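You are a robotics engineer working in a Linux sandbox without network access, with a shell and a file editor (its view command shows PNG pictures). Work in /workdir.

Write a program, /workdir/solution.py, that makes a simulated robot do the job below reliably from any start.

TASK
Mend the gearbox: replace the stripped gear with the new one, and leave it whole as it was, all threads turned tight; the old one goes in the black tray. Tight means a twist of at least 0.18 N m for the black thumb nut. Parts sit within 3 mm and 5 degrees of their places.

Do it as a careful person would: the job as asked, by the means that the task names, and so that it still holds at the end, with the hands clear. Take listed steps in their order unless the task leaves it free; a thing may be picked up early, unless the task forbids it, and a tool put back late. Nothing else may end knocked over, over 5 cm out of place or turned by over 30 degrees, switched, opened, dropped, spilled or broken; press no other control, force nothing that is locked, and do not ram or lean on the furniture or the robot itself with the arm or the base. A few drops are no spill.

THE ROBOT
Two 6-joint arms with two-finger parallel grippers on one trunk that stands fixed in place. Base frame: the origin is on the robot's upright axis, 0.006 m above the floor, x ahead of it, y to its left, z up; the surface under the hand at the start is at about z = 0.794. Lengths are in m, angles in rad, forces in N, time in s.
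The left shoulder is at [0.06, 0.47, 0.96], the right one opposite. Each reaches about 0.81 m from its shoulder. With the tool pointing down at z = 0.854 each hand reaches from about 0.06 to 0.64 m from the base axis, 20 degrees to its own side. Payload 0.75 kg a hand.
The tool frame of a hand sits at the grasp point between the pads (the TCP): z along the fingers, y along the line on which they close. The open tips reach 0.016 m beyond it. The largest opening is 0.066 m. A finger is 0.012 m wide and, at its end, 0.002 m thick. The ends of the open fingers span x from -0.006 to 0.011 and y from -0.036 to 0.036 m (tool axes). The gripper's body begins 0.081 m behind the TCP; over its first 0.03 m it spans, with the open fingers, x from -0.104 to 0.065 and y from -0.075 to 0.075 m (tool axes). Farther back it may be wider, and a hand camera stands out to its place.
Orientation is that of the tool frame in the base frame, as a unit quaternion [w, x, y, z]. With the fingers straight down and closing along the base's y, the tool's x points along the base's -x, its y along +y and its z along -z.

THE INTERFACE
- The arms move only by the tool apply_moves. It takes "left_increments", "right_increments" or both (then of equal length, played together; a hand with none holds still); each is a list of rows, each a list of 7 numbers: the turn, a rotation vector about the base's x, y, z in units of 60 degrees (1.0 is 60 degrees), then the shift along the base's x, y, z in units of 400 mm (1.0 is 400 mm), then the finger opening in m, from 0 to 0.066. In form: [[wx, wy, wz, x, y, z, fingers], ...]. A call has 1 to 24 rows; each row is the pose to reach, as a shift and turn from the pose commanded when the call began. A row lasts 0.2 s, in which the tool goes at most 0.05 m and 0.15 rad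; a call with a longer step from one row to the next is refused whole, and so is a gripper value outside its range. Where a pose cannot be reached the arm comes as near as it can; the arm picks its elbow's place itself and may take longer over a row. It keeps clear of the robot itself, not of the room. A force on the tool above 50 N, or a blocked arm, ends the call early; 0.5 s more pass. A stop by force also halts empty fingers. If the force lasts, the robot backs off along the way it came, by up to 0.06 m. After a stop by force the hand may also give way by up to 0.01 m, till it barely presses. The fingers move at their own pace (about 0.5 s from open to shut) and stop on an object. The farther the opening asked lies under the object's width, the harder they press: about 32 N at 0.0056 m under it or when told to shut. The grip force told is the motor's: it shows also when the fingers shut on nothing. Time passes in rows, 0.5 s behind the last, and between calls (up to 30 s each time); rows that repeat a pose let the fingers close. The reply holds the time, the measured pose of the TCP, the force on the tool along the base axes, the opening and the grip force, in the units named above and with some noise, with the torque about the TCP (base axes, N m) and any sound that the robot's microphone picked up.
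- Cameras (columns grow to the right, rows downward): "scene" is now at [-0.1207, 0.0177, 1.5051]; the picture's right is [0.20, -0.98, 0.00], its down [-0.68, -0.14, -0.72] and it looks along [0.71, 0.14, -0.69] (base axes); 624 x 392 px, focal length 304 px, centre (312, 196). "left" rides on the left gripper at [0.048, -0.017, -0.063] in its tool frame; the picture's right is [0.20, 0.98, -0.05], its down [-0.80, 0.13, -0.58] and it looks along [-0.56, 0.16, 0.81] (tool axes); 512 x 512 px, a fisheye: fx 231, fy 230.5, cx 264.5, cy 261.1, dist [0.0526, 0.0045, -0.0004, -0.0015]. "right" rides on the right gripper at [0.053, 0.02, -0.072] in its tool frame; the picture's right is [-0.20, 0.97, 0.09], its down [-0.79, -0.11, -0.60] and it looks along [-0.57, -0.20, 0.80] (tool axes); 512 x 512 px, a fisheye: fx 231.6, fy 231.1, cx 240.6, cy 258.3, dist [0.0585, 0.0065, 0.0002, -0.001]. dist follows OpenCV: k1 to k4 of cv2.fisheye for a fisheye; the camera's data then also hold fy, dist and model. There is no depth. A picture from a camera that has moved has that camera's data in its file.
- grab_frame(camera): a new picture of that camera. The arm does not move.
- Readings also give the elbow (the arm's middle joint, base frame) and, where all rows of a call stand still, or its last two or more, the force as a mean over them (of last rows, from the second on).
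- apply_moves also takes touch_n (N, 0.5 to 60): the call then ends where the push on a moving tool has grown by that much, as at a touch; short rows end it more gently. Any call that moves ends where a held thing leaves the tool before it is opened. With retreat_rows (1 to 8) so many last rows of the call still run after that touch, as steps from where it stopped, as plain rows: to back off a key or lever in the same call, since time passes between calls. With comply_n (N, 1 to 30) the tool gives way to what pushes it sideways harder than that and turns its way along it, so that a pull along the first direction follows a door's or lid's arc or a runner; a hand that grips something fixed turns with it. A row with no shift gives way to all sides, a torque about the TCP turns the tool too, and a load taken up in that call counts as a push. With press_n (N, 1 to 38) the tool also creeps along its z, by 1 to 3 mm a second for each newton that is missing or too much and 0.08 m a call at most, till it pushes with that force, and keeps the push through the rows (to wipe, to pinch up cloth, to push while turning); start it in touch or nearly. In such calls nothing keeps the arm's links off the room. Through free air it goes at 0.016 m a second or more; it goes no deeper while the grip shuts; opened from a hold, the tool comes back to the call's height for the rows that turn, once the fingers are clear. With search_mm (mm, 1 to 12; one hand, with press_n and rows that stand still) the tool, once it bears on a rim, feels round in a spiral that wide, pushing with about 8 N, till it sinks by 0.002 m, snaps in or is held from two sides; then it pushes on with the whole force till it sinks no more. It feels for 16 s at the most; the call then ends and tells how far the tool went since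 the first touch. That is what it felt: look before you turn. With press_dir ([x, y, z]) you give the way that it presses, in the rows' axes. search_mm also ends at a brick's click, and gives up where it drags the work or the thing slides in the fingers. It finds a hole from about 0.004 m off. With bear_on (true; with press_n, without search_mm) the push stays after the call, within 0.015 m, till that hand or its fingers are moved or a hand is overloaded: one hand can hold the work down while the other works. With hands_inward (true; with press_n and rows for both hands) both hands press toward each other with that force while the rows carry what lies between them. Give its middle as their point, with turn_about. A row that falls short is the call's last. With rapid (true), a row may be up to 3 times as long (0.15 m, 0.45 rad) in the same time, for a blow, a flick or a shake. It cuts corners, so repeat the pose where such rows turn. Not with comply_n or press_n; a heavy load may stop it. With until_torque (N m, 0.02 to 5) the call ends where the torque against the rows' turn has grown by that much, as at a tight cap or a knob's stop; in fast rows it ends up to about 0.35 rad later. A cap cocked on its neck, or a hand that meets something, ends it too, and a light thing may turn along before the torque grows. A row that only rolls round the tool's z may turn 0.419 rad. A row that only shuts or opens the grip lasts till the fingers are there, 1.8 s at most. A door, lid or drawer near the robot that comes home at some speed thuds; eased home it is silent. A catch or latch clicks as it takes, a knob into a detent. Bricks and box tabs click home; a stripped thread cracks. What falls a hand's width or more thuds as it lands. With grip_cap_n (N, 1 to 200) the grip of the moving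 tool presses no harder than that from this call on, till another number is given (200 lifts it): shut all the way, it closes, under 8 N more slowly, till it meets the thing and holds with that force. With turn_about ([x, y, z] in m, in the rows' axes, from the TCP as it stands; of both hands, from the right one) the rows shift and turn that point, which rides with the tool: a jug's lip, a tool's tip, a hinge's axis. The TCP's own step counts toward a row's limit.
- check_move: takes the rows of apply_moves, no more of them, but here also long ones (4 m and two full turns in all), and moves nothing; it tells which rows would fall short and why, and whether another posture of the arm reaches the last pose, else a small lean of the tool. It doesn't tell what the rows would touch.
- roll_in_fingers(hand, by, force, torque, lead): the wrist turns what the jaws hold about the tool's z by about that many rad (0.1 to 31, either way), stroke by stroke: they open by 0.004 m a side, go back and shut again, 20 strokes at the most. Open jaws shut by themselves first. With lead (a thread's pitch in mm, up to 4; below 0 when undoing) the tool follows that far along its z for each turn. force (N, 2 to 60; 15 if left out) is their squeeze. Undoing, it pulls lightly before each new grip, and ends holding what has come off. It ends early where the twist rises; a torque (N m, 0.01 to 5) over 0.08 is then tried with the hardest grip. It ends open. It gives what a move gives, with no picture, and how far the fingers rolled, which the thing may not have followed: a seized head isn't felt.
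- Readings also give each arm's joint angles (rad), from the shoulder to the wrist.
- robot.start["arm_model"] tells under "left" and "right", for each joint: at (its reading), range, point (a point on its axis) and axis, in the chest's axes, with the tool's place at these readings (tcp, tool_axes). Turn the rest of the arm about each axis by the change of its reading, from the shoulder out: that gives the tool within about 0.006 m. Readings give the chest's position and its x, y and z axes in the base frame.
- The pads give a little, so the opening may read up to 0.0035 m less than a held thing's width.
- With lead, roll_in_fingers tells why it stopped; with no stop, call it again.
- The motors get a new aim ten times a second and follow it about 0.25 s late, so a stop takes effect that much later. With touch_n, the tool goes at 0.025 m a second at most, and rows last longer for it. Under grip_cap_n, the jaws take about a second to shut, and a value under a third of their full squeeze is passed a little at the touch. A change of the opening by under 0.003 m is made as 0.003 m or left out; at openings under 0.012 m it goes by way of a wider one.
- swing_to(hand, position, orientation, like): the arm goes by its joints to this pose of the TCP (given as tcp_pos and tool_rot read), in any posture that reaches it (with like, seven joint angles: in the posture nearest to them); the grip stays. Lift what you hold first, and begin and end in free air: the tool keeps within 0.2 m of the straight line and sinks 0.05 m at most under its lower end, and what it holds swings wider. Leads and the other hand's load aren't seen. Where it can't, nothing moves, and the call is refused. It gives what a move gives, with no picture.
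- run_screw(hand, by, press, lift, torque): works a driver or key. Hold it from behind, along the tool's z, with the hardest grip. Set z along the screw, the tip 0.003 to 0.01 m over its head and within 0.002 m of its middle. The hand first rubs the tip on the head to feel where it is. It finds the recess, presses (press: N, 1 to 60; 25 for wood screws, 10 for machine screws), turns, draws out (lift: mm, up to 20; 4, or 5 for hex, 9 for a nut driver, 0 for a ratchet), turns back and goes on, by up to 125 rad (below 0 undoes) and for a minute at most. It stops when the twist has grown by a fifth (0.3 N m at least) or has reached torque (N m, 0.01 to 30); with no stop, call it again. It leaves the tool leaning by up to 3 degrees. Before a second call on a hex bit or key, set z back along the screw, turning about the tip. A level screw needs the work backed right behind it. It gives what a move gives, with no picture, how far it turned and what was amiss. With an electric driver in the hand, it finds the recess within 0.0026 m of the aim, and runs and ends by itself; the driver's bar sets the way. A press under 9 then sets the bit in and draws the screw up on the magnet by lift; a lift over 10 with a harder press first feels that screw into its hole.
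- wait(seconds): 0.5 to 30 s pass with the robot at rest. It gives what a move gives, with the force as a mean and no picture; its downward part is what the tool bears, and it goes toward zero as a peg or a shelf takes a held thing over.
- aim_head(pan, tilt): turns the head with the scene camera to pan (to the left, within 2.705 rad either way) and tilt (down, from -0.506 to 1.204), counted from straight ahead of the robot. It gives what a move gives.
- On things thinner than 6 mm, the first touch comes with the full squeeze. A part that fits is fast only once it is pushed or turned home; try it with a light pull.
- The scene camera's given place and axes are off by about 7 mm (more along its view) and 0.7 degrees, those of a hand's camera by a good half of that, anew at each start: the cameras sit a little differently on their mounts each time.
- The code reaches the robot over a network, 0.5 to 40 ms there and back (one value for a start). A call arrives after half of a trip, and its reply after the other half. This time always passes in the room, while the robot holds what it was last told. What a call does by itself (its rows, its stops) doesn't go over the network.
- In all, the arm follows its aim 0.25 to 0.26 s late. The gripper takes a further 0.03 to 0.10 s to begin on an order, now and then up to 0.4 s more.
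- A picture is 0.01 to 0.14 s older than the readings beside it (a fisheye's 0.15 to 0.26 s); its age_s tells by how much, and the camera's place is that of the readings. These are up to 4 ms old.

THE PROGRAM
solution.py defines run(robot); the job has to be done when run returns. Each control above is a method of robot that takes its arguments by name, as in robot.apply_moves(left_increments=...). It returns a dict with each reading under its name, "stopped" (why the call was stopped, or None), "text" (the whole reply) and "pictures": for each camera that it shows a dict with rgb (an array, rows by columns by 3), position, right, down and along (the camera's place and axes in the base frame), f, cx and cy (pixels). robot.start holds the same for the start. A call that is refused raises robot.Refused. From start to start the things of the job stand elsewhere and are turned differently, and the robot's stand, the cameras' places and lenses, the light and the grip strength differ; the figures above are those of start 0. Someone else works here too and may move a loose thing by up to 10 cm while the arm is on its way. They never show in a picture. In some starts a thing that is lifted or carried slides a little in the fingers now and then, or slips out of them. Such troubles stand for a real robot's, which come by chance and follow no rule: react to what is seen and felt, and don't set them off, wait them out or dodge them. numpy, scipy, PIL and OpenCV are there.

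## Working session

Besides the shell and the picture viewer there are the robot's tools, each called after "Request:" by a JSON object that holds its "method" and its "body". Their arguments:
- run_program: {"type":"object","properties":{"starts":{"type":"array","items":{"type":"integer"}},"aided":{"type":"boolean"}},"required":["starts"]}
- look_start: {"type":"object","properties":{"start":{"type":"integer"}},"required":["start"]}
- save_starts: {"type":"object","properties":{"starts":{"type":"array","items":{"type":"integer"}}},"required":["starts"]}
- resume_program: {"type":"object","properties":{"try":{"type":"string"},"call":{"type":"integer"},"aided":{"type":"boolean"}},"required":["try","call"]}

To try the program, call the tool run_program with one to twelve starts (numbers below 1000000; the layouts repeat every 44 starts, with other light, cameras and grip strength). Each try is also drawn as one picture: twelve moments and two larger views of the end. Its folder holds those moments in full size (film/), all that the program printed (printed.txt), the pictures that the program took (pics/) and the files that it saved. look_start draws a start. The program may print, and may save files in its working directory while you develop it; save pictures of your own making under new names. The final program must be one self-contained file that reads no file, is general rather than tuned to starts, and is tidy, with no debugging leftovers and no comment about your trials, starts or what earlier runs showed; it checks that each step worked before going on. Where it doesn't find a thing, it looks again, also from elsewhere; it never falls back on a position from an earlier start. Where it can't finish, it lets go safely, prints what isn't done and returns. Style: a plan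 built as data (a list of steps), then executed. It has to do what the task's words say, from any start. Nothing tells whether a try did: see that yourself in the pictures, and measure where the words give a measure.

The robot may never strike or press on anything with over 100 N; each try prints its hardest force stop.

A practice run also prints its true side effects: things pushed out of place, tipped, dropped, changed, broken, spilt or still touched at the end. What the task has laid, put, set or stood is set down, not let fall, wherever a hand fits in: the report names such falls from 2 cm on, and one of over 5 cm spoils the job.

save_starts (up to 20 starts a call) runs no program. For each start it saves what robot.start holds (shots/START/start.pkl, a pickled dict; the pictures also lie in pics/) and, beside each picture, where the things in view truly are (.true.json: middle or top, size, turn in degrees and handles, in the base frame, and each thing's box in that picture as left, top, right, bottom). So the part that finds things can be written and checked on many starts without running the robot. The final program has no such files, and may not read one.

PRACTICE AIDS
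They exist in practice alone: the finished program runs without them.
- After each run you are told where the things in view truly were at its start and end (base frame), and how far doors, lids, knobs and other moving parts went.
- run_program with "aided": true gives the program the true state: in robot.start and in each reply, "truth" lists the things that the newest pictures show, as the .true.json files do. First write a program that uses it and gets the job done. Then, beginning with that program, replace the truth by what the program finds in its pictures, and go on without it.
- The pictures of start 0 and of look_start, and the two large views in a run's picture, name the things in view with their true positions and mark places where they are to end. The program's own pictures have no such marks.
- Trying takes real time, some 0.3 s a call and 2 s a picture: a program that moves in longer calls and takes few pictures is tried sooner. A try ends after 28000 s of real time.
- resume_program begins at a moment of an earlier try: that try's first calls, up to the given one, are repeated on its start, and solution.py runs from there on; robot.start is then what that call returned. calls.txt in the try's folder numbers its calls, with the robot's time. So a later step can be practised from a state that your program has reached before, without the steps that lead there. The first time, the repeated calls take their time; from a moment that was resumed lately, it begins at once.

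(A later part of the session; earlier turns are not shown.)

```bash
cd /workdir && cat src/c_fit.py src/d_models.py
```

```text
FAINT = ("dark", "toothed")  # paints whose edges can be told from others only nearby


def strength(paint, rgb):
    """How strongly colours show a paint: above 0 on it, and about 1 less beside it."""
    r, g, b = np.moveaxis(np.log(rgb + 12.0), -1, 0)
    if paint == "red":
        return 1.6 * (r - g) - 0.65
    if paint == "orange":
        return 0.9 * (r - g) + 0.6 * (r - b) - 0.7
    if paint == "green":
        return 2.5 * (g - np.maximum(r, b)) - 0.25
    if paint == "blue":
        return 2.5 * (b - np.maximum(r, g)) - 0.35
    if paint == "grey":
        return 0.75 - 3 * np.hypot(r - g, b - g)
    light = 2 * np.minimum(b, r) - r if paint == "white" else (r + g + b) / 3
    light = light - np.percentile(light, 70)
    return light * {"dark": -1, "black": -1, "toothed": 1.7}.get(paint, 1)


class Solid:
    """A convex piece of a model. With a paint its outline is matched; without, it only hides."""

    def __init__(self, corners, paint=None, hides=True):
        corners = np.asarray(corners, float) * MM
        hull = ConvexHull(corners)
        self.paint, self.hides, self.middle = paint, hides, corners.mean(0)
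        self.radius = norm(corners - self.middle).max()
        self.planes = np.unique(hull.equations.round(8) + 0.0, axis=0)
        pairs = [(i, j, np.delete(hull.simplices[i], k))
                 for i, row in enumerate(hull.neighbors) for k, j in enumerate(row)
                 if i < j and hull.equations[i, :3] @ hull.equations[j, :3] < 0.9999]
        self.faces = hull.equations[[(i, j) for i, j, _ in pairs]]
        self.ends = corners[[ends for _, _, ends in pairs]]

    def outline(self, eye):
        """Points and directions along the outline as seen from eye."""
        facing = self.faces @ np.r_[eye, 1.0] > 0
        ends = self.ends[facing[:, 0] != facing[:, 1]]
        spans = ends[:, 1] - ends[:, 0]
        counts = np.maximum(np.round(norm(spans) / (0.017 * norm(eye - self.middle))), 1).astype(int)
        edge = np.repeat(np.arange(len(ends)), counts)
        part = (np.arange(len(edge)) - (np.cumsum(counts) - counts)[edge] + 0.5) / counts[edge]
        return ends[edge, 0] + part[:, None] * spans[edge], unit(spans)[edge]

    def blocks(self, eye, points, beyond=1.0):
        """Which sight lines from eye to the points, stretched by the factor beyond, meet this solid."""
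        rays = points - eye
        near = norm(np.cross(unit(rays), self.middle - eye)) < self.radius
        slope = rays[near] @ self.planes[:, :3].T
        cut = -(self.planes @ np.r_[eye, 1.0]) / np.where(abs(slope) < 1e-12, 1e-12, slope)
        enter = np.where(slope < 0, cut, 0).max(1, initial=0)
        leave = np.where(slope >= 0, cut, beyond).min(1, initial=beyond)
        near[near] = leave - enter > 1e-3
        return near


def box(x0, x1, y0, y1, z0, z1, paint=None):
    return Solid([(x, y, z) for x in (x0, x1) for y in (y0, y1) for z in (z0, z1)], paint)


def disc(x, y, radius, z0, z1, paint=None, hides=True):
    count = int(np.clip(3 * radius, 12, 44))
    radius *= 2 / (1 + np.cos(np.pi / count))
    return Solid([(x + radius * np.cos(a), y + radius * np.sin(a), z)
                  for a in np.arange(count) * 2 * np.pi / count for z in (z0, z1)], paint, hides)


def scaled(pose, size):
    return pose @ np.diag([size, size, size, 1.0])


def hidden(things, points, paint=None):
    """Which points (camera axes) lie behind the things, or with a paint: in line with that paint."""
    mask = np.zeros(len(points), bool)
    for solids, pose in things:
        back = np.linalg.inv(pose)
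        local = apply(back, points)
        for solid in solids:
            if solid.hides and paint in (None, solid.paint):
                mask |= solid.blocks(back[:3, 3], local, 1.0 if paint is None else 3.0)
    return mask


def match_outline(view, things, index, reach):
    """Pairs the visible outline points of one thing with the picture's edges within reach pixels.

    Returns the model points, the edge pixels, the outward normals and the weights (0: no edge).
    """
    solids, pose = things[index]
    eye = np.linalg.inv(pose)[:3, 3]
    found = [(np.zeros((0, 3)), np.zeros((0, 2)), np.zeros((0, 2)), np.zeros(0))]
    for paint, body in sorted({(s.paint, s.hides) for s in solids if s.paint}):
        if paint in FAINT and reach > 8:
            continue
        lines = [(*s.outline(eye), s.middle) for s in solids if (s.paint, s.hides) == (paint, body)]
        points = np.vstack([line[0] for line in lines])
        seen = apply(pose, points)
        along = np.vstack([line[1] for line in lines]) @ pose[:3, :3].T
        outward = np.vstack([line[0] - line[2] for line in lines]) @ pose[:3, :3].T
        across = unit(np.cross(along, seen))
        across *= (np.sign((across * outward).sum(1)) * norm(seen) / view.focal[0])[:, None]
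        keep = view.shows(view.project(seen)) & ~hidden(things, 0.995 * seen + 0.3 * across)
        if body:
            others = things[:index] + things[index + 1:]
            keep &= ~hidden(things, seen + 2.5 * across, paint)
            keep &= ~hidden(others, 0.97 * seen + 2.5 * across) & ~hidden(others, 0.97 * seen - 2.5 * across)
        if not keep.any():
            continue
        points, seen, along, across = points[keep], seen[keep], along[keep], across[keep]
        pixels = view.project(seen)
        tangent = unit(view.project(seen + 1e-4 * along) - pixels)
        normal = tangent[:, ::-1] * [1, -1]
        normal *= np.sign((normal * (view.project(seen + across) - pixels)).sum(1))[:, None]
        offset, weight = find_edges(view, pixels, normal, tangent, paint, reach)
        found.append((points, pixels + offset[:, None] * normal, normal, weight))
    return [np.concatenate(column) for column in zip(*found)]


def find_edges(view, pixels, normal, tangent, paint, reach):
    """Where the paint ends along each normal, in pixels, and how clear that edge is."""
    steps = np.arange(-reach - 4.0, reach + 4.01, 0.5)
    line = pixels[:, None] + steps[None, :, None] * normal[:, None]
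    along, blur = (3, 2.0) if paint == "toothed" else (1, 1.2)
    colours = np.mean([view.sample(line + side * tangent[:, None]) for side in range(-along, along + 1)], 0)
    value = strength(paint, colours)
    drop = np.roll(value, 3, 1) - np.roll(value, -3, 1)
    change = np.roll(colours, 1, 1) - np.roll(colours, -1, 1)
    score = np.minimum(drop, 0.5 + 0.3 * drop) * (1 - 0.5 * (steps / (reach + 0.5)) ** 2)
    best = np.where(abs(steps) <= reach, score, -9).argmax(1)
    rows = np.arange(len(pixels))
    slope = (change * unit(colours[rows, best - 4] - colours[rows, best + 4])[:, None]).sum(2)
    offset = steps[best]
    for _ in range(3):
        mass = np.maximum(slope[:, 1:-1], 0) ** 2 * np.exp(-0.5 * ((steps[1:-1] - offset[:, None]) / blur) ** 2)
        offset = (mass @ steps[1:-1] + 1e-9 * offset) / (mass.sum(1) + 1e-9)
    return offset, np.clip((drop[rows, best] - 0.08) / 0.25, 0, 1)


class Fit:
    """Finds the numbers x for which the models of scene(x) lie on the edges in their pictures.

    scene(x) gives (view, things, count) for each picture: things are (solids, pose in the camera's
    axes), and the first count of them are matched. spread is how far x is expected to be from zero.
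    """

    def __init__(self, scene, spread, reaches=(10, 6, 3, 2), start=None):
        spread = np.asarray(spread, float)
        self.scene, self.x = scene, np.zeros(len(spread)) if start is None else np.array(start, float)
        for reach in reaches:
            self.matches = [[match_outline(view, things, i, reach) for i in range(count)]
                            for view, things, count in scene(self.x)]
            weight = np.concatenate([match[3] for row in self.matches for match in row])
            misses = self.misses(self.x)
            slopes = np.column_stack([(self.misses(self.x + 1e-3 * step) - misses) / 1e-3
                                      for step in np.diag(spread)])
            step = np.zeros(len(spread))
            for soft in (reach, 0.5 * reach, 0.3 * reach, 0.25 * reach, 0.25 * reach):
                trust = weight / (1 + ((misses + slopes @ step) / soft) ** 2) / EDGE_NOISE ** 2
                normal = slopes.T @ (slopes * trust[:, None]) + np.eye(len(spread))
                step = -np.linalg.solve(normal, slopes.T @ (trust * misses) + self.x / spread)
            self.x = self.x + step * spread
        self.covariance = np.linalg.inv(normal) * np.outer(spread, spread)
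        good = (abs(self.misses(self.x)) < 1.2) & (weight > 0.2)
        self.count, self.share = len(good), good.sum() / max(len(good), 20)

    def misses(self, x):
        return np.concatenate([((view.project(apply(pose, points)) - edges) * normals).sum(1)
                               for (view, things, _), row in zip(self.scene(x), self.matches)
                               for (_, pose), (points, edges, normals, _) in zip(things, row)])



def top_view(view, camera, centre, half, cell):
    """Points of a level grid round centre, the colours that the picture has there, and which it shows."""
    steps = np.arange(-round(half / cell), round(half / cell) + 1) * cell
    points = centre + np.stack(np.meshgrid(steps, steps, 0.0, indexing="ij"), -1)[:, :, 0]
    pixels = view.project(apply(inv(camera), points))
    return points, view.sample(pixels), view.shows(pixels)


def outside(points, half):
    """How far points lie outside an oblong, or outside a circle if its halves are equal."""
    if half[0] == half[1]:
        return norm(points[..., :2]) - half[0]
    over = abs(points[..., :2]) - half
    return norm(np.maximum(over, 0)) + np.minimum(over.max(-1), 0)


def likely_poses(view, camera, patches, centre, radius, size=1.0, screens=()):
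    """Upright poses round centre, best first, at which a thing's patches of paint stand out.

    A patch is (paint, middle, halves), in mm. The screens are things that block the view.
    """
    span = max(np.hypot(*middle[:2]) + np.hypot(*halves) for _, middle, halves in patches) * size
    cell = np.clip(span / 20, 1, 4)
    steps = np.arange(-round(1.4 * span / cell), round(1.4 * span / cell) + 1) * cell / size
    window = np.stack(np.meshgrid(steps, steps, 0.0, indexing="ij"), -1)[:, :, 0]
    yaws = np.arange(1 if all(halves[0] == halves[1] for *_, halves in patches) else 48) * np.pi / 24
    scores, layers = 0, []
    for paint, middle, halves in patches:
        points, rgb, seen = top_view(view, camera, centre + UP * middle[2] * MM * size, radius + span * MM, cell * MM)
        seen[seen] = ~hidden(screens, apply(inv(camera), points[seen]))
        if not seen.any():
            return []
        value = np.full(seen.shape, np.nan, np.float32)
        value[seen] = np.clip(strength(paint, rgb[seen]), -0.5 if paint in ("white", "ivory") else 0, 1.2)
        distances = [outside(window @ rot(UP * yaw) - middle, halves) for yaw in yaws]
        masks = [(d < 0, (d > 0) & (d < min(12, 1.2 * min(halves)))) for d in distances]
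        contrast = [cv2.filter2D(np.nan_to_num(value), -1, inner / inner.sum() - ring / ring.sum())
                    for inner, ring in masks]
        scores = scores + np.sqrt(np.maximum(contrast, 0)) * (norm((points - centre)[..., :2]) < radius)
        layers.append((np.pad(value, len(steps) // 2, constant_values=np.nan), masks))
    ranked = []
    for _ in range(10):
        turn, row, column = np.unravel_index(scores.argmax(), scores.shape)
        merit = scores.max()
        for value, masks in layers:
            inner, ring = (value[row:row + len(steps), column:column + len(steps)][mask] for mask in masks[turn])
            if min(np.isfinite(inner).mean(), np.isfinite(ring).mean()) > 0.4:
                merit += np.sqrt(max(np.nanpercentile(inner, 30) - np.nanpercentile(ring, 75), 0))
        ranked.append((merit, level((*points[row, column, :2], centre[2]), yaws[turn])))
        scores[:, norm(points - points[row, column]) < 0.7 * span * MM] = 0
    return [pose for merit, pose in sorted(ranked, key=lambda pair: -pair[0]) if merit > 0.3]


# ---------------------------------------------------------------- models (mm)

def finger(side, paint):
    """One finger, in tool axes, with its pad at y = 0."""
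    blade = [(8.7, 0, 16), (-1, 0, 16), (8.7, 2.15, 16), (-1, 2, 16),
             (17.9, 21.6, -29.2), (21, 1.5, -29.2), (-17.2, 4.4, -29.2), (-15, 20, -29.2)]
    knuckle = [(x, y, z) for x, z in ((-17, -29), (18, -29), (27, -37), (30, -44), (26, -66), (-30, -66))
               for y in (4.5, 25)]
    flip = np.array([1, side, 1])
    return [Solid(blade * flip, paint), Solid(knuckle * flip)]


FINGERS = {side: finger(side, "black") for side in (1, -1)}


def fingers(mount, opening):
    """Both fingers as things in the axes of the hand's camera."""
    return [(FINGERS[side], inv(mount) @ frame(None, (0, side * opening / 2, 0))) for side in (1, -1)]


def gear(pinion, paint=None):
    """A wheel under a pinion. Their top faces and the bore are marks that hide nothing."""
    return [disc(0, 0, 20.3, 0, 6, paint), disc(0, 0, pinion + 0.4, 6, 18, paint),
            disc(0, 0, 19.85, 5.99, 6, "toothed", False), disc(0, 0, pinion, 17.99, 18, "toothed", False),
            disc(0, 0, 2.4, 17.99, 18, "black", False)]


def tray(height, paint):
    return [box(-48.2, 48.2, -48.2, 48.2, 0, height, paint)]


STUDS = [(-64, -19), (60, 19)]
SHAFTS = [(-38, 6), (-10, 6), (18, 6)]
BODY = [box(-89.5, 89.5, -41.5, 41.5, 9.29, 9.3, "grey"), box(-76.2, 76.2, -29.1, 29.1, 10.8, 13, "dark"),
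        disc(66, -24, 4, 13, 47, "dark"), disc(-68, 23, 4, 13, 47, "dark"),
        box(-73, -55, -5, 17, 13, 45), box(41, 71, -17.3, -1.2, 13, 35),
        box(41, 71, -17.3, -15.3, 35, 39), box(41, 71, -3.2, -1.2, 35, 39),
        disc(-38, 6, 20.3, 14, 20, "blue"), disc(-38, 6, 8.3, 20, 32, "blue"),
        *[disc(x, y, 7, 13, 47, "dark") for x, y in STUDS], *[disc(x, y, 2.6, 47, 59) for x, y in STUDS]]
COVER = [box(-76, -34, -29, 29, 2.2, 5, "red"), box(13.6, 76, -29, 29, 2.2, 5, "red"),
         box(-34, 13.6, -29, -15.8, 2.2, 5, "red"), box(-34, 13.6, 15.8, 29, 2.2, 5, "red")]
NUT = [disc(0, 0, 12.5, 4.7, 14, "black"), disc(0, 0, 7, 0, 4.7), disc(0, 0, 3.1, 13.99, 14, "black", False)]
ROD = [box(-46.3, 40, -5, 5, 0, 10.7, "orange"), box(40, 46.3, -5, 5, 0, 10.7, "black")]
BLACK_TRAY, WHITE_TRAY = tray(23, "black"), tray(10, "white")
```

```bash
cd /workdir && cat src/e_arm.py src/f_world.py
```

```text
# ---------------------------------------------------------------- arms

JOINTS = [0, 1, 3, 4, 5, 6]
STIFFNESS = np.array([80.0, 80.0, 80.0, 10.0, 10.0, 10.0])  # N m per rad
JUMP = np.array([2.0, 7.0, 7.0, 7.0, 7.0, 7.0]) * 1e-3  # how far a joint slips once it breaks loose, rad
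SAG = np.array([0.0, -18.0, 0.0, 0.0, -16.0, 0.0]) * 1e-3  # lag that bears the arm's weight, rad
ELBOW_LEAST = 0.35
ROLL_MOST = 2.98
LEAN_FIRST = np.array([1, 1, 1, 0.02, 0.02, 0.02])
REST = np.array([0.3, -0.65, 1.75, 0.0, 1.8, 0.0])  # folded up beside the shoulder
WIDE = 0.066
DOWN = np.diag([-1.0, 1.0, -1.0])


def pointing_down(position, yaw):
    """A tool pose with the fingers down and the camera looking along yaw."""
    return frame(rot(UP * yaw) @ DOWN, position)


Shot = namedtuple("Shot", "view angles opening")


class Arm:
    """One arm: its kinematics, its friction and what is known about its true pose."""

    def __init__(self, robot, side, unknowns):
        self.robot, self.side = robot, side
        self.offset, self.bend, self.play = unknowns.reshape(3, 6)  # kept up to date by World
        model, chest = robot.start["arm_model"][side], np.array(robot.start["chest position"])
        self.axes = unit(np.array(model["axis"])[JOINTS])
        self.pivots = np.array(model["point"])[JOINTS] + chest
        self.zero = np.array(model["at"])[JOINTS]
        self.tool = frame(Rotation.from_matrix(np.array(model["tool_axes"]).T).as_matrix(), model["tcp"] + chest)
        self.shoulder = self.pivots[1]
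        self.hand_length = norm(self.tool[:3, 3] - self.pivots[4])
        self.undoing = -np.sign(self.axes[5] @ self.tool[:3, 2])  # the way the last joint undoes a nut
        self.band = np.array([2.5, 22.0, 9.0, 4.0, 4.0, 4.0]) * 1e-3  # lag that friction causes, rad
        self.jaws, self.resting, self.flicked = WIDE, False, np.zeros(6, bool)
        self.take(robot.start)
        self.sag = SAG
        self.aim = self.solve(pointing_down(self.pose[:3, 3], 0), self.angles) - self.sag
        self.first = Shot(View(robot.start["pictures"][side]), self.angles, self.opening)
        self.bracket = self.told = inv(self.pose) @ self.first.view.pose

    def forward(self, angles):
        """The tool's pose and the Jacobian at these joint angles."""
        pose, axes, pivots = np.eye(4), [], []
        for axis, pivot, angle in zip(self.axes, self.pivots, angles - self.zero):
            axes.append(pose[:3, :3] @ axis)
            pivots.append(apply(pose, pivot))
            turn = rot(axis * angle)
            pose = pose @ frame(turn, pivot - turn @ pivot)
        pose = pose @ self.tool
        return pose, np.hstack([np.cross(axes, pose[:3, 3] - pivots), axes]).T

    def solve(self, goal, angles):
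        """Joint angles near the given ones that reach goal, or come near it with the elbow still bent."""
        for _ in range(30):
            pose, jacobian = self.forward(angles + self.offset)
            miss = gap(goal, moved(pose, self.play))
            if norm(miss) < 1e-5:
                break
            step = np.linalg.solve(jacobian.T @ jacobian + 1e-5 * np.eye(6), jacobian.T @ miss)
            if angles[2] + step[2] < ELBOW_LEAST:
                step[2] = ELBOW_LEAST - angles[2]
                rest = np.arange(6) != 2
                step[rest] = np.linalg.lstsq(jacobian[:, rest] * LEAN_FIRST[:, None],
                                             (miss - jacobian[:, 2] * step[2]) * LEAN_FIRST, rcond=None)[0]
            angles = angles + step * min(1.0, 0.4 / max(abs(step).max(), 1e-9))
            if norm(step) < 1e-5:
                break
        return angles

    def take(self, reply):
        """Takes in the readings of a reply."""
        self.reply = reply
        position = np.array(reply[self.side + "_tcp_pos"])
        angles = np.array(reply[self.side + "_joint angles"])[JOINTS]
        pose, jacobian = self.forward(angles)
        self.angles = angles + np.linalg.pinv(jacobian[:3]) @ (position - pose[:3, 3])
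        self.jacobian = jacobian
        self.opening = reply[self.side + "_opening"]
        self.twist = reply[self.side + "_moment"][2]

    def pose_at(self, angles):
        """The best knowledge of the tool's true pose at these readings."""
        return moved(self.forward(angles + self.offset)[0], self.play)

    @property
    def pose(self):
        return self.pose_at(self.angles)

    @property
    def mount(self):
        """The camera's true pose in the tool's axes."""
        return nudge(self.bend) @ self.bracket

    @property
    def lag(self):
        return self.aim - self.angles

    def follow(self, path, **options):
        """Commands a list of joint angles, in as many rows and calls as that takes."""
        origin, rows = self.forward(self.aim + self.sag)[0], []
        for angles in path:
            change = angles - self.aim
            six = self.forward(self.aim + change / 2)[1] @ change
            count = int(max(norm(six[:3]) / 0.044, norm(six[3:]) / (0.135 if change[:5].any() else 0.4))) + 1
            rows += [self.forward(self.aim + self.sag + change * k / count)[0] for k in range(1, count + 1)]
            self.aim = angles
        self.flicked = np.zeros(6, bool)
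        for first in range(0, len(rows), 24):
            steps = [gap(row, origin) for row in rows[first:first + 24]]
            steps = [np.r_[step[3:] / np.radians(60), step[:3] / 0.4, self.jaws].tolist() for step in steps]
            self.take(self.robot.apply_moves(**{self.side + "_increments": steps}, **options))
            if self.reply["stopped"] or "out of reach" in self.reply["text"]:
                self.aim = self.angles - self.sag
                raise Mishap(self.reply["stopped"] or "a place is out of reach")
            origin = rows[first + len(steps) - 1]

    def relax(self, lag=None):
        """In free air, a lag beyond friction, or beyond the given one, counts as sag."""
        excess = self.lag - (np.clip(self.lag, -self.band, self.band) if lag is None else lag)
        self.aim, self.sag = self.aim - excess, self.sag + excess

    def go(self, *goals, pace=0.03):
        """Moves through free air along straight lines, leading each joint by its friction."""
        angles, lag, path = self.angles, self.lag, []
        for goal in goals:
            end = self.solve(goal, angles)
            roll = np.clip(wrap(end[5]), -ROLL_MOST, ROLL_MOST)
            origin = self.pose_at(angles)
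            six = gap(self.pose_at(np.r_[end[:5], angles[5]]), origin)
            count = int(max(norm(six[:3]) / pace, norm(six[3:]) / 0.12)) + 1
            straight = angles
            for k, turned in enumerate(np.linspace(angles[5], roll, count + 1)[1:], 1):
                straight = self.solve(moved(origin, six * k / count), straight)
                ahead = np.r_[straight[:5], turned]
                lag = np.clip(lag + 4 * (ahead - angles) * self.band / JUMP, -self.band, self.band)
                angles = ahead
                path.append(angles + lag)
        self.follow(path)
        note("go", self.lag * 1000, round(self.angles[5], 2))
        self.relax()

    def swing(self, *postures):
        """Moves through free air joint by joint."""
        self.play[:] = 0
        self.follow(postures)
        self.relax()

    def rest(self):
        """Folds the arm and swings it out of the way."""
        if not self.resting:
            self.swing(np.r_[self.angles[0], REST[1:5], self.angles[5]], REST)
            self.resting = True

    def unfold(self, goal):
        """Swings the resting arm towards goal and unfolds it to there."""
        if self.resting:
            way = goal[:3, 3] - self.shoulder
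            waist = self.axes[0, 2] * np.arctan2(way[1], way[0])
            end = self.solve(goal, np.array([waist, 0.7, 1.0, 0.0, 1.4, 0.0]))
            end[5] = np.clip(wrap(end[5]), -ROLL_MOST, ROLL_MOST)
            self.swing(np.r_[waist, REST[1:5], end[5]], end)
            self.resting = False

    def roll(self, angle):
        """Turns the last joint alone to this angle."""
        self.follow([np.r_[self.aim[:5], angle]])

    def push(self, force):
        """Bears down with about this many newtons beyond friction; below zero it pulls up."""
        aim = self.aim.copy()
        aim[1] = self.angles[1] + np.sign(force) * self.band[1] - force * self.jacobian[2, 1] / STIFFNESS[1]
        self.follow([aim] * 2)

    def land(self, lowest):
        """Sinks till something bears the hand (True) or the tool is down at the height lowest (False)."""
        stalled = False
        while self.pose[2, 3] > lowest:
            height = self.pose[2, 3]
            self.push(3.5 if stalled else 1.3)
            note("land", (self.pose[2, 3] - height) * 1000, self.lag * 1000)
            still = height - self.pose[2, 3] < 0.5 * MM
            if still and stalled:
                self.push(1.3)
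                return True
            stalled = still
        return False

    def wiggle(self, width, twist=0.0):
        """Circles the wrist, wider and then narrower again, so that a held part finds its way."""
        phases = np.arange(1, 24)
        sizes = np.sin(np.pi * phases / 23) ** 0.6
        self.follow([self.aim + size * np.array([0, 0, 0, width * np.cos(1.1 * phase), width * np.sin(1.1 * phase),
                                                 twist * np.sin(1.9 * phase)]) for phase, size in zip(phases, sizes)])

    def upright(self, position):
        """The pose at position with the fingers straight down and the wrist turned as it is."""
        return pointing_down(position, yaw_of(self.pose) + np.pi)

    def trim(self, goal, tolerance, point=(0, 0, 0), length=0.0, landing=False):
        """Brings a point of the tool over its goal with the wrist alone, which has the least friction.

        The tolerance also holds this length away from the point. With landing, it allows for the arc of land.
        """
        for _ in range(12):
            lever = self.pose[:3, :3] @ point
            slopes = self.jacobian[:3] + np.cross(self.jacobian[3:].T, lever).T
            miss = apply(goal, point) - apply(self.pose, point)
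            if landing:
                miss -= slopes[:, 1] * miss[2] / slopes[2, 1]
            miss[2], slopes[2] = length * gap(goal, self.pose)[5], max(length, MM) * self.jacobian[5]
            note("trim", miss * 1000, self.lag * 1000)
            if norm(miss) < tolerance:
                return True
            need = np.r_[0, 0, 0, np.linalg.solve(slopes[:, 3:], miss)]
            active = abs(need) * norm(slopes.T) > 0.55 * tolerance
            self.relax(np.where(active & self.flicked, 0.6 * need, self.lag))
            end = self.angles + np.where(active, need, self.lag)
            if not self.flicked.any():
                end[1] = self.angles[1]  # a strained shoulder would creep while the wrist shakes
            away = end - active * 0.025
            self.follow([away, away, end, end])
            self.relax(self.lag * [0.5, 1, 0.5, 1, 1, 1])
            self.flicked = active
        return False

    def reach(self, goal, tolerance=0.6 * MM, height=1.2 * MM, **trim):
        """Moves to goal and corrects what friction leaves; False if something is in the way."""
        sags, places = [], []
        for _ in range(6):
            sags.append(self.sag)
            self.go(goal, pace=0.012)
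            miss = gap(goal, self.pose)
            note("reach", miss * 1000, self.lag * 1000)
            if abs(miss[2]) < height and norm(miss[:2]) < 2.5 * MM:
                break
            places.append(miss[:3])
            if len(places) > 2 and np.ptp(norm(np.array(places[-3:]))) < 0.1 * norm(miss[:3]) > 0.3 * MM:
                self.ease(sags[-3])
                note("blocked")
                return False
        self.trim(goal, tolerance, **trim)
        return True

    def ease(self, sag):
        """Stops pressing: what was counted as sag since it had this value was an obstacle."""
        self.relax(self.lag + self.sag - sag)
        self.follow([self.angles] * 2)

    def grip(self, opening, force=200):
        """Works the jaws with the arm unstrained, so that the hand stays where it is."""
        if opening and not self.jaws:
            self.follow([self.angles] * 2)
        self.jaws = opening
        self.follow([self.angles] * 4, grip_cap_n=force)

    def snap(self):
        """A picture of the hand's camera with the readings that go with it, taken at rest."""
        self.take(self.robot.wait(seconds=0.5))
        return Shot(View(self.robot.grab_frame(camera=self.side)["pictures"][self.side]), self.angles, self.opening)

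    def calibrate(self, shots):
        """Finds where the camera truly sits from the fingers' outlines."""
        fit = Fit(lambda x: [(shot.view, fingers(moved(self.told, x), shot.opening), 2) for shot in shots],
                  [4 * MM] * 3 + [0.002] * 3, (45, 30, 16, 8, 4, 2, 2))
        note("calibrate", self.side, fit.x * 1000, fit.share)
        if fit.share < 0.5:
            raise Failure(f"the {self.side} camera does not show the fingers")
        self.bracket = moved(self.told, fit.x)


# ---------------------------------------------------------------- what is where

PLAY = np.repeat([0.4 * MM, 0.004], 3)  # how far a free hand strays from its calibrated pose
STRAIN = np.repeat([1.5 * MM, 0.02], 3)  # the same for a hand that touches the gearbox
SLIDE = np.array([3 * MM, 3 * MM, 0, 0.04])  # how far a touch may move the gearbox
ADRIFT = np.array([0.05, 0.05, 0, 1.5])  # how far it may be off when it is sought
NEAR, FAR = (7, 4, 2, 2), (22, 14, 9, 5, 3, 2)  # pixels within which edges are sought, round by round
WORK_MIDDLE, WORK_RADIUS = (0.45, 0.0), 0.45  # the stretch of bench that the arms reach
GOOD, SURE = 0.6, 0.75  # the share of an outline that has to be found, and that leaves no doubt
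BULK = [(0, (89, 41), 13), (0, (76, 31), 66), (89, (13, 15), 46)]  # the gearbox as blocks: x, halves, top
BASE_PATCH = ("grey", (0, 0, 10), (89, 41))
CLOSED_PATCHES = [BASE_PATCH, ("red", (0, 0, 52), (76, 29)), *[("black", (*stud, 64), (12, 12)) for stud in STUDS]]
OPEN_PATCHES = [BASE_PATCH, ("blue", (*SHAFTS[0], 22), (20, 20))]


class Part:
    """A loose thing. Its holder is None on the table, the world in the gearbox, or an arm."""

    def __init__(self, name, solids, patches, height, seat=(0, 0, 0), free=0, grip=(0, 0, 0), width=0, slack=None):
        self.name, self.solids, self.patches = name, solids, patches
        self.half, self.height = np.array(patches[0][2]) * MM, height * MM
        self.round = self.half[0] == self.half[1]
        self.seat = level(np.array(seat) * MM)
        self.free = free * MM  # the lift that frees it from its seat
        self.grip, self.width = np.array(grip) * MM, width * MM  # where the fingertips go, and how far apart
        self.slack = slack  # how loosely it sits in its seat
        self.holder, self.local = None, None
        self.booked = None  # the place on the table that is kept for it


def gear_part(name, paint, pinion, seat):
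    patches = [(paint, (0, 0, 6), (20, 20)), ("black", (0, 0, 18), (2.5, 2.5))]
    return Part(name, gear(pinion, None if paint == "ivory" else paint), patches, 18, seat, 46 - seat[2], (0, 0, 9), 2 * pinion)


class World:
    """The gearbox's pose and size and the arms' errors, estimated together, and where the parts are."""

    def __init__(self, robot):
        self.state = np.r_[0.4, 0.0, 0.8, 0.0, 1.0, np.zeros(36)]
        self.covariance = np.diag(np.r_[0.02, 0.02, 0.015, 0.1, 0.05, np.zeros(36)] ** 2)
        self.slots = {}
        for side, first in (("left", 5), ("right", 23)):
            arm = Arm(robot, side, self.state[first:first + 18])
            self.slots[arm] = np.arange(first, first + 18)
            offsets = np.linalg.inv(np.eye(6) / 0.06 ** 2 + arm.jacobian[:3].T @ arm.jacobian[:3] / 0.006 ** 2)
            self.covariance[first:first + 12, first:first + 12] = block_diag(
                offsets, np.diag(np.repeat([0.6 * MM, 0.008], 3) ** 2))
        self.arms = list(self.slots)
        self.nuts = [Part(f"{name} nut", NUT, [("black", (0, 0, 11), (12.5, 12.5))], 14, (*stud, 52), 7, (0, 0, 5.5), 25)
                     for name, stud in zip(("first", "second"), STUDS)]
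        self.cover = Part("cover", COVER, [("red", (0, 0, 5), (76, 29))], 5, (0, 0, 47), 12, (0, 0, -2.5), 58,
                          [0.7 * MM, 0.7 * MM, 0.1 * MM, 0.002, 0.002, 0.01])
        self.rod = Part("rod", ROD, [("orange", (-3, 0, 9), (46, 5)), ("black", (43, 0, 9), (3, 5))], 11,
                        (55.5, -9.3, 35), 11, (27, 0, 3), 10, [3 * MM, 0.5 * MM, 0.2 * MM, 0.01, 0.01, 0.02])
        self.green = gear_part("green gear", "green", 9.95, (*SHAFTS[2], 28))
        self.old = gear_part("stripped gear", "ivory", 7.9, (*SHAFTS[1], 21))
        self.new = gear_part("new gear", "ivory", 7.9, (*SHAFTS[1], 21))
        self.bin = Part("black tray", BLACK_TRAY, [("black", (0, 0, 18), (48.5, 48.4))], 23)
        self.spares = Part("white tray", WHITE_TRAY, [("white", (0, 0, 7), (48.5, 48.4))], 10)
        self.case = Part("gearbox", BODY, CLOSED_PATCHES, 52, grip=(0, 0, 43), width=58)
        for part in (self.case, *self.nuts, self.cover, self.rod, self.green, self.old):
            part.holder, part.local = self, part.seat
        self.trays = [self.bin, self.spares]
        self.parts = [*self.nuts, self.cover, self.rod, self.green, self.old, self.new]

    @property
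    def box(self):
        return level(self.state[:3], self.state[3])

    @property
    def table(self):
        return self.state[2]

    @property
    def size(self):
        return self.state[4]

    def scale(self, part):
        return 1.0 if part in self.trays else self.size

    def seat(self, part):
        return self.box @ sized(part.seat, self.size)

    def pose(self, part):
        if part.holder is self:
            return self.box @ sized(part.local, self.size)
        return part.holder.pose @ part.local if part.holder else part.local

    def assign(self, part, holder, pose=None):
        """Notes what holds a part, and its pose if that is new."""
        pose = self.pose(part) if pose is None else pose
        if holder is self:
            pose = sized(inv(self.box) @ pose, 1 / self.size)
        elif holder:
            pose = inv(holder.pose) @ pose
        part.holder, part.local = holder, pose

    def room(self, points, ignore=()):
        """How far points are from the gearbox and from the things on the table."""
        blocks = [(part.local, part.half * self.scale(part) / self.size, part.height) for part in self.parts + self.trays
                  if part.holder is None and part.local is not None and part not in ignore]
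        blocks += [(part.booked, part.half, 0) for part in self.parts if part.booked is not None and part not in ignore]
        if self not in ignore:
            blocks += [(self.box @ level((x * MM * self.size, 0, 0)), np.array(half) * MM, top * MM)
                       for x, half, top in BULK]
        room = np.full(points.shape[:-1], 1.0)
        for pose, half, top in blocks:
            local = apply(inv(pose), points)
            room = np.minimum(room, np.maximum(outside(local, half * self.size), local[..., 2] - top * self.size))
        return room

    def suggest(self, view, part):
        """Poses, best first, at which an overview seems to show a part."""
        pieces = [(part.solids, np.eye(4))]
        if part is self.case:
            pieces += [(p.solids, p.local) for p in (self.cover, self.rod, *self.nuts) if p.holder is self]
        guesses = likely_poses(view, view.pose, self.patches(part), np.r_[WORK_MIDDLE, self.table], WORK_RADIUS,
                               self.scale(part))
        guesses = [guess for guess in guesses if self.vacant(part, guess)]
        ranked = []
        for rank, guess in enumerate(guesses[:6]):
            for flip in (0, np.pi)[:len(pieces)]:
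                def pose(x, origin=guess @ level((0, 0, 0), flip)):
                    return origin @ level((x[0], x[1], 0), x[2])

                def scene(x):
                    whole = scaled(inv(view.pose) @ pose(x), self.scale(part) + x[3])
                    return [(view, [(solids, whole @ local) for solids, local in pieces], len(pieces))]

                fit = Fit(scene, [0.01, 0.01, 0.15, 0.04], (5, 3, 2))
                note("suggest", part.name, rank, fit.count, fit.share, pose(fit.x)[:2, 3] * 1000)
                ranked.append((fit.share - 0.04 * rank, pose(fit.x)))
        return [pose for _, pose in sorted(ranked, key=lambda pair: -pair[0])]

    def patches(self, part):
        return OPEN_PATCHES if part is self.case and self.cover.holder is not self else part.patches

    def vacant(self, part, pose):
        """Whether no other thing that could be taken for this part is known to be at pose."""
        if part is self.case:
            return True
        if part in self.trays:
            return self.room(pose[:3, 3], (part, *self.parts)) > 0.03
        twins = self.nuts if part in self.nuts else [self.old, self.new]
        return all(norm((self.pose(twin) - pose)[:2, 3]) > 0.02
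                   for twin in twins if twin is not part and twin.local is not None)

    def loosen(self, spread=SLIDE):
        """Allows for the gearbox having moved."""
        self.covariance[:4, :4] += np.diag(spread ** 2)

    def fit_box(self, arm, shot, reaches, guess=None):
        """Fits the gearbox and the arm's errors to a hand picture, without taking the result over."""
        known, before = np.r_[:5, self.slots[arm]], self.state.copy()
        whiten = np.linalg.inv(np.linalg.cholesky(self.covariance[np.ix_(known, known)]))
        gain = self.covariance[:, known] @ whiten.T
        matched = [p for p in self.parts if p.holder is self and p not in self.nuts]
        loose = [p for p in matched if p.slack]
        matched = loose if self.cover in matched else matched
        others = [p for p in self.parts if p.holder in (self, arm) and p not in matched]

        def scene(x):
            self.state[:] = before + gain @ x[:len(known)]
            eye = inv(arm.pose_at(shot.angles) @ arm.mount)
            moves = dict(zip(loose, map(nudge, x[len(known):].reshape(-1, 6))))
            things = [(BODY, scaled(eye @ self.box, self.size))]
            things += [(p.solids, scaled(eye @ self.pose(p) @ moves.get(p, np.eye(4)), self.size))
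                       for p in matched + others]
            things += fingers(arm.mount, shot.opening)
            self.state[:] = before
            return [(shot.view, things, 1 + len(matched))]

        spread = np.concatenate([np.ones(len(known)), *[p.slack for p in loose]])
        start = np.zeros(len(spread))
        if guess is not None:
            start[:len(known)] = whiten[:, :4] @ gap(guess, self.box)[[0, 1, 2, 5]]
        fit = Fit(scene, spread, reaches, start)
        fit.gain, fit.surprise = gain, norm(fit.x[:len(known)])
        note("box", arm.side, reaches[0], fit.count, round(fit.share, 2), round(fit.surprise, 1), (gain @ fit.x[:len(known)])[:5] * 1000, fit=fit)
        return fit

    def track(self, arm, shot, play=PLAY, search=False):
        """Updates all that a hand picture of the gearbox tells; False if it does not show it there."""
        slots = self.slots[arm]
        arm.play[:] = self.covariance[slots[12:]] = self.covariance[:, slots[12:]] = 0
        self.covariance[slots, slots] += np.r_[np.full(6, 2e-4), np.zeros(6), play] ** 2
        before = self.covariance.copy()
        self.loosen(ADRIFT * search)
        fits = [self.fit_box(arm, shot, NEAR)]
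        if search:
            guesses = self.guesses(arm, shot, self.case, self.box[:3, 3])[:1]
            guesses += [guess @ level((0, 0, 0), np.pi) for guess in guesses]
            fits += [self.fit_box(arm, shot, FAR, guess) for guess in guesses]
        elif fits[0].share < 0.75 and fits[0].count > 60:
            fits.append(self.fit_box(arm, shot, FAR))
        fit = max(fits, key=lambda fit: fit.share - 0.005 * fit.surprise)
        if fit.share < GOOD or fit.surprise > 12 or search and fit.count < 100:
            self.covariance = before
            return False
        count = fit.gain.shape[1]
        self.state += fit.gain @ fit.x[:count]
        self.covariance -= fit.gain @ (np.eye(count) - fit.covariance[:count, :count]) @ fit.gain.T
        return True

    def guesses(self, arm, shot, part, centre, radius=0.13):
        """Poses round centre, best first, at which a hand picture seems to show a part."""
        poses = likely_poses(shot.view, arm.pose_at(shot.angles) @ arm.mount, self.patches(part), centre, radius,
                             self.scale(part), fingers(arm.mount, shot.opening))
        return [pose for pose in poses if self.vacant(part, pose)]

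    def locate(self, arm, shot, part, guesses, spread, reaches=NEAR):
        """How well a hand picture shows a part near the best of the guesses, and its pose there."""
        eye = inv(arm.pose_at(shot.angles) @ arm.mount)
        others = [(p.solids, scaled(eye @ self.pose(p), self.size)) for p in self.parts if p.holder and p is not part]
        others += [(BODY, scaled(eye @ self.box, self.size)), *fingers(arm.mount, shot.opening)]
        best, found = 0.0, None
        for guess in guesses:
            def pose(x, guess=guess):
                return guess @ level(part.grip) @ nudge(x) @ level(-part.grip)

            def scene(x):
                return [(shot.view, [(part.solids, scaled(eye @ pose(x), self.scale(part))), *others], 1)]

            fit = Fit(scene, spread, reaches)
            note("part", part.name, fit.count, round(fit.share, 2), fit.x * 1000, fit=fit)
            share = fit.share + 0.1 * (part in (self.green, self.old, self.new))  # teeth blur their edges
            if share > best:
                best, found = share, pose(fit.x)
            if best > 0.88:
                break
        return best, found
```

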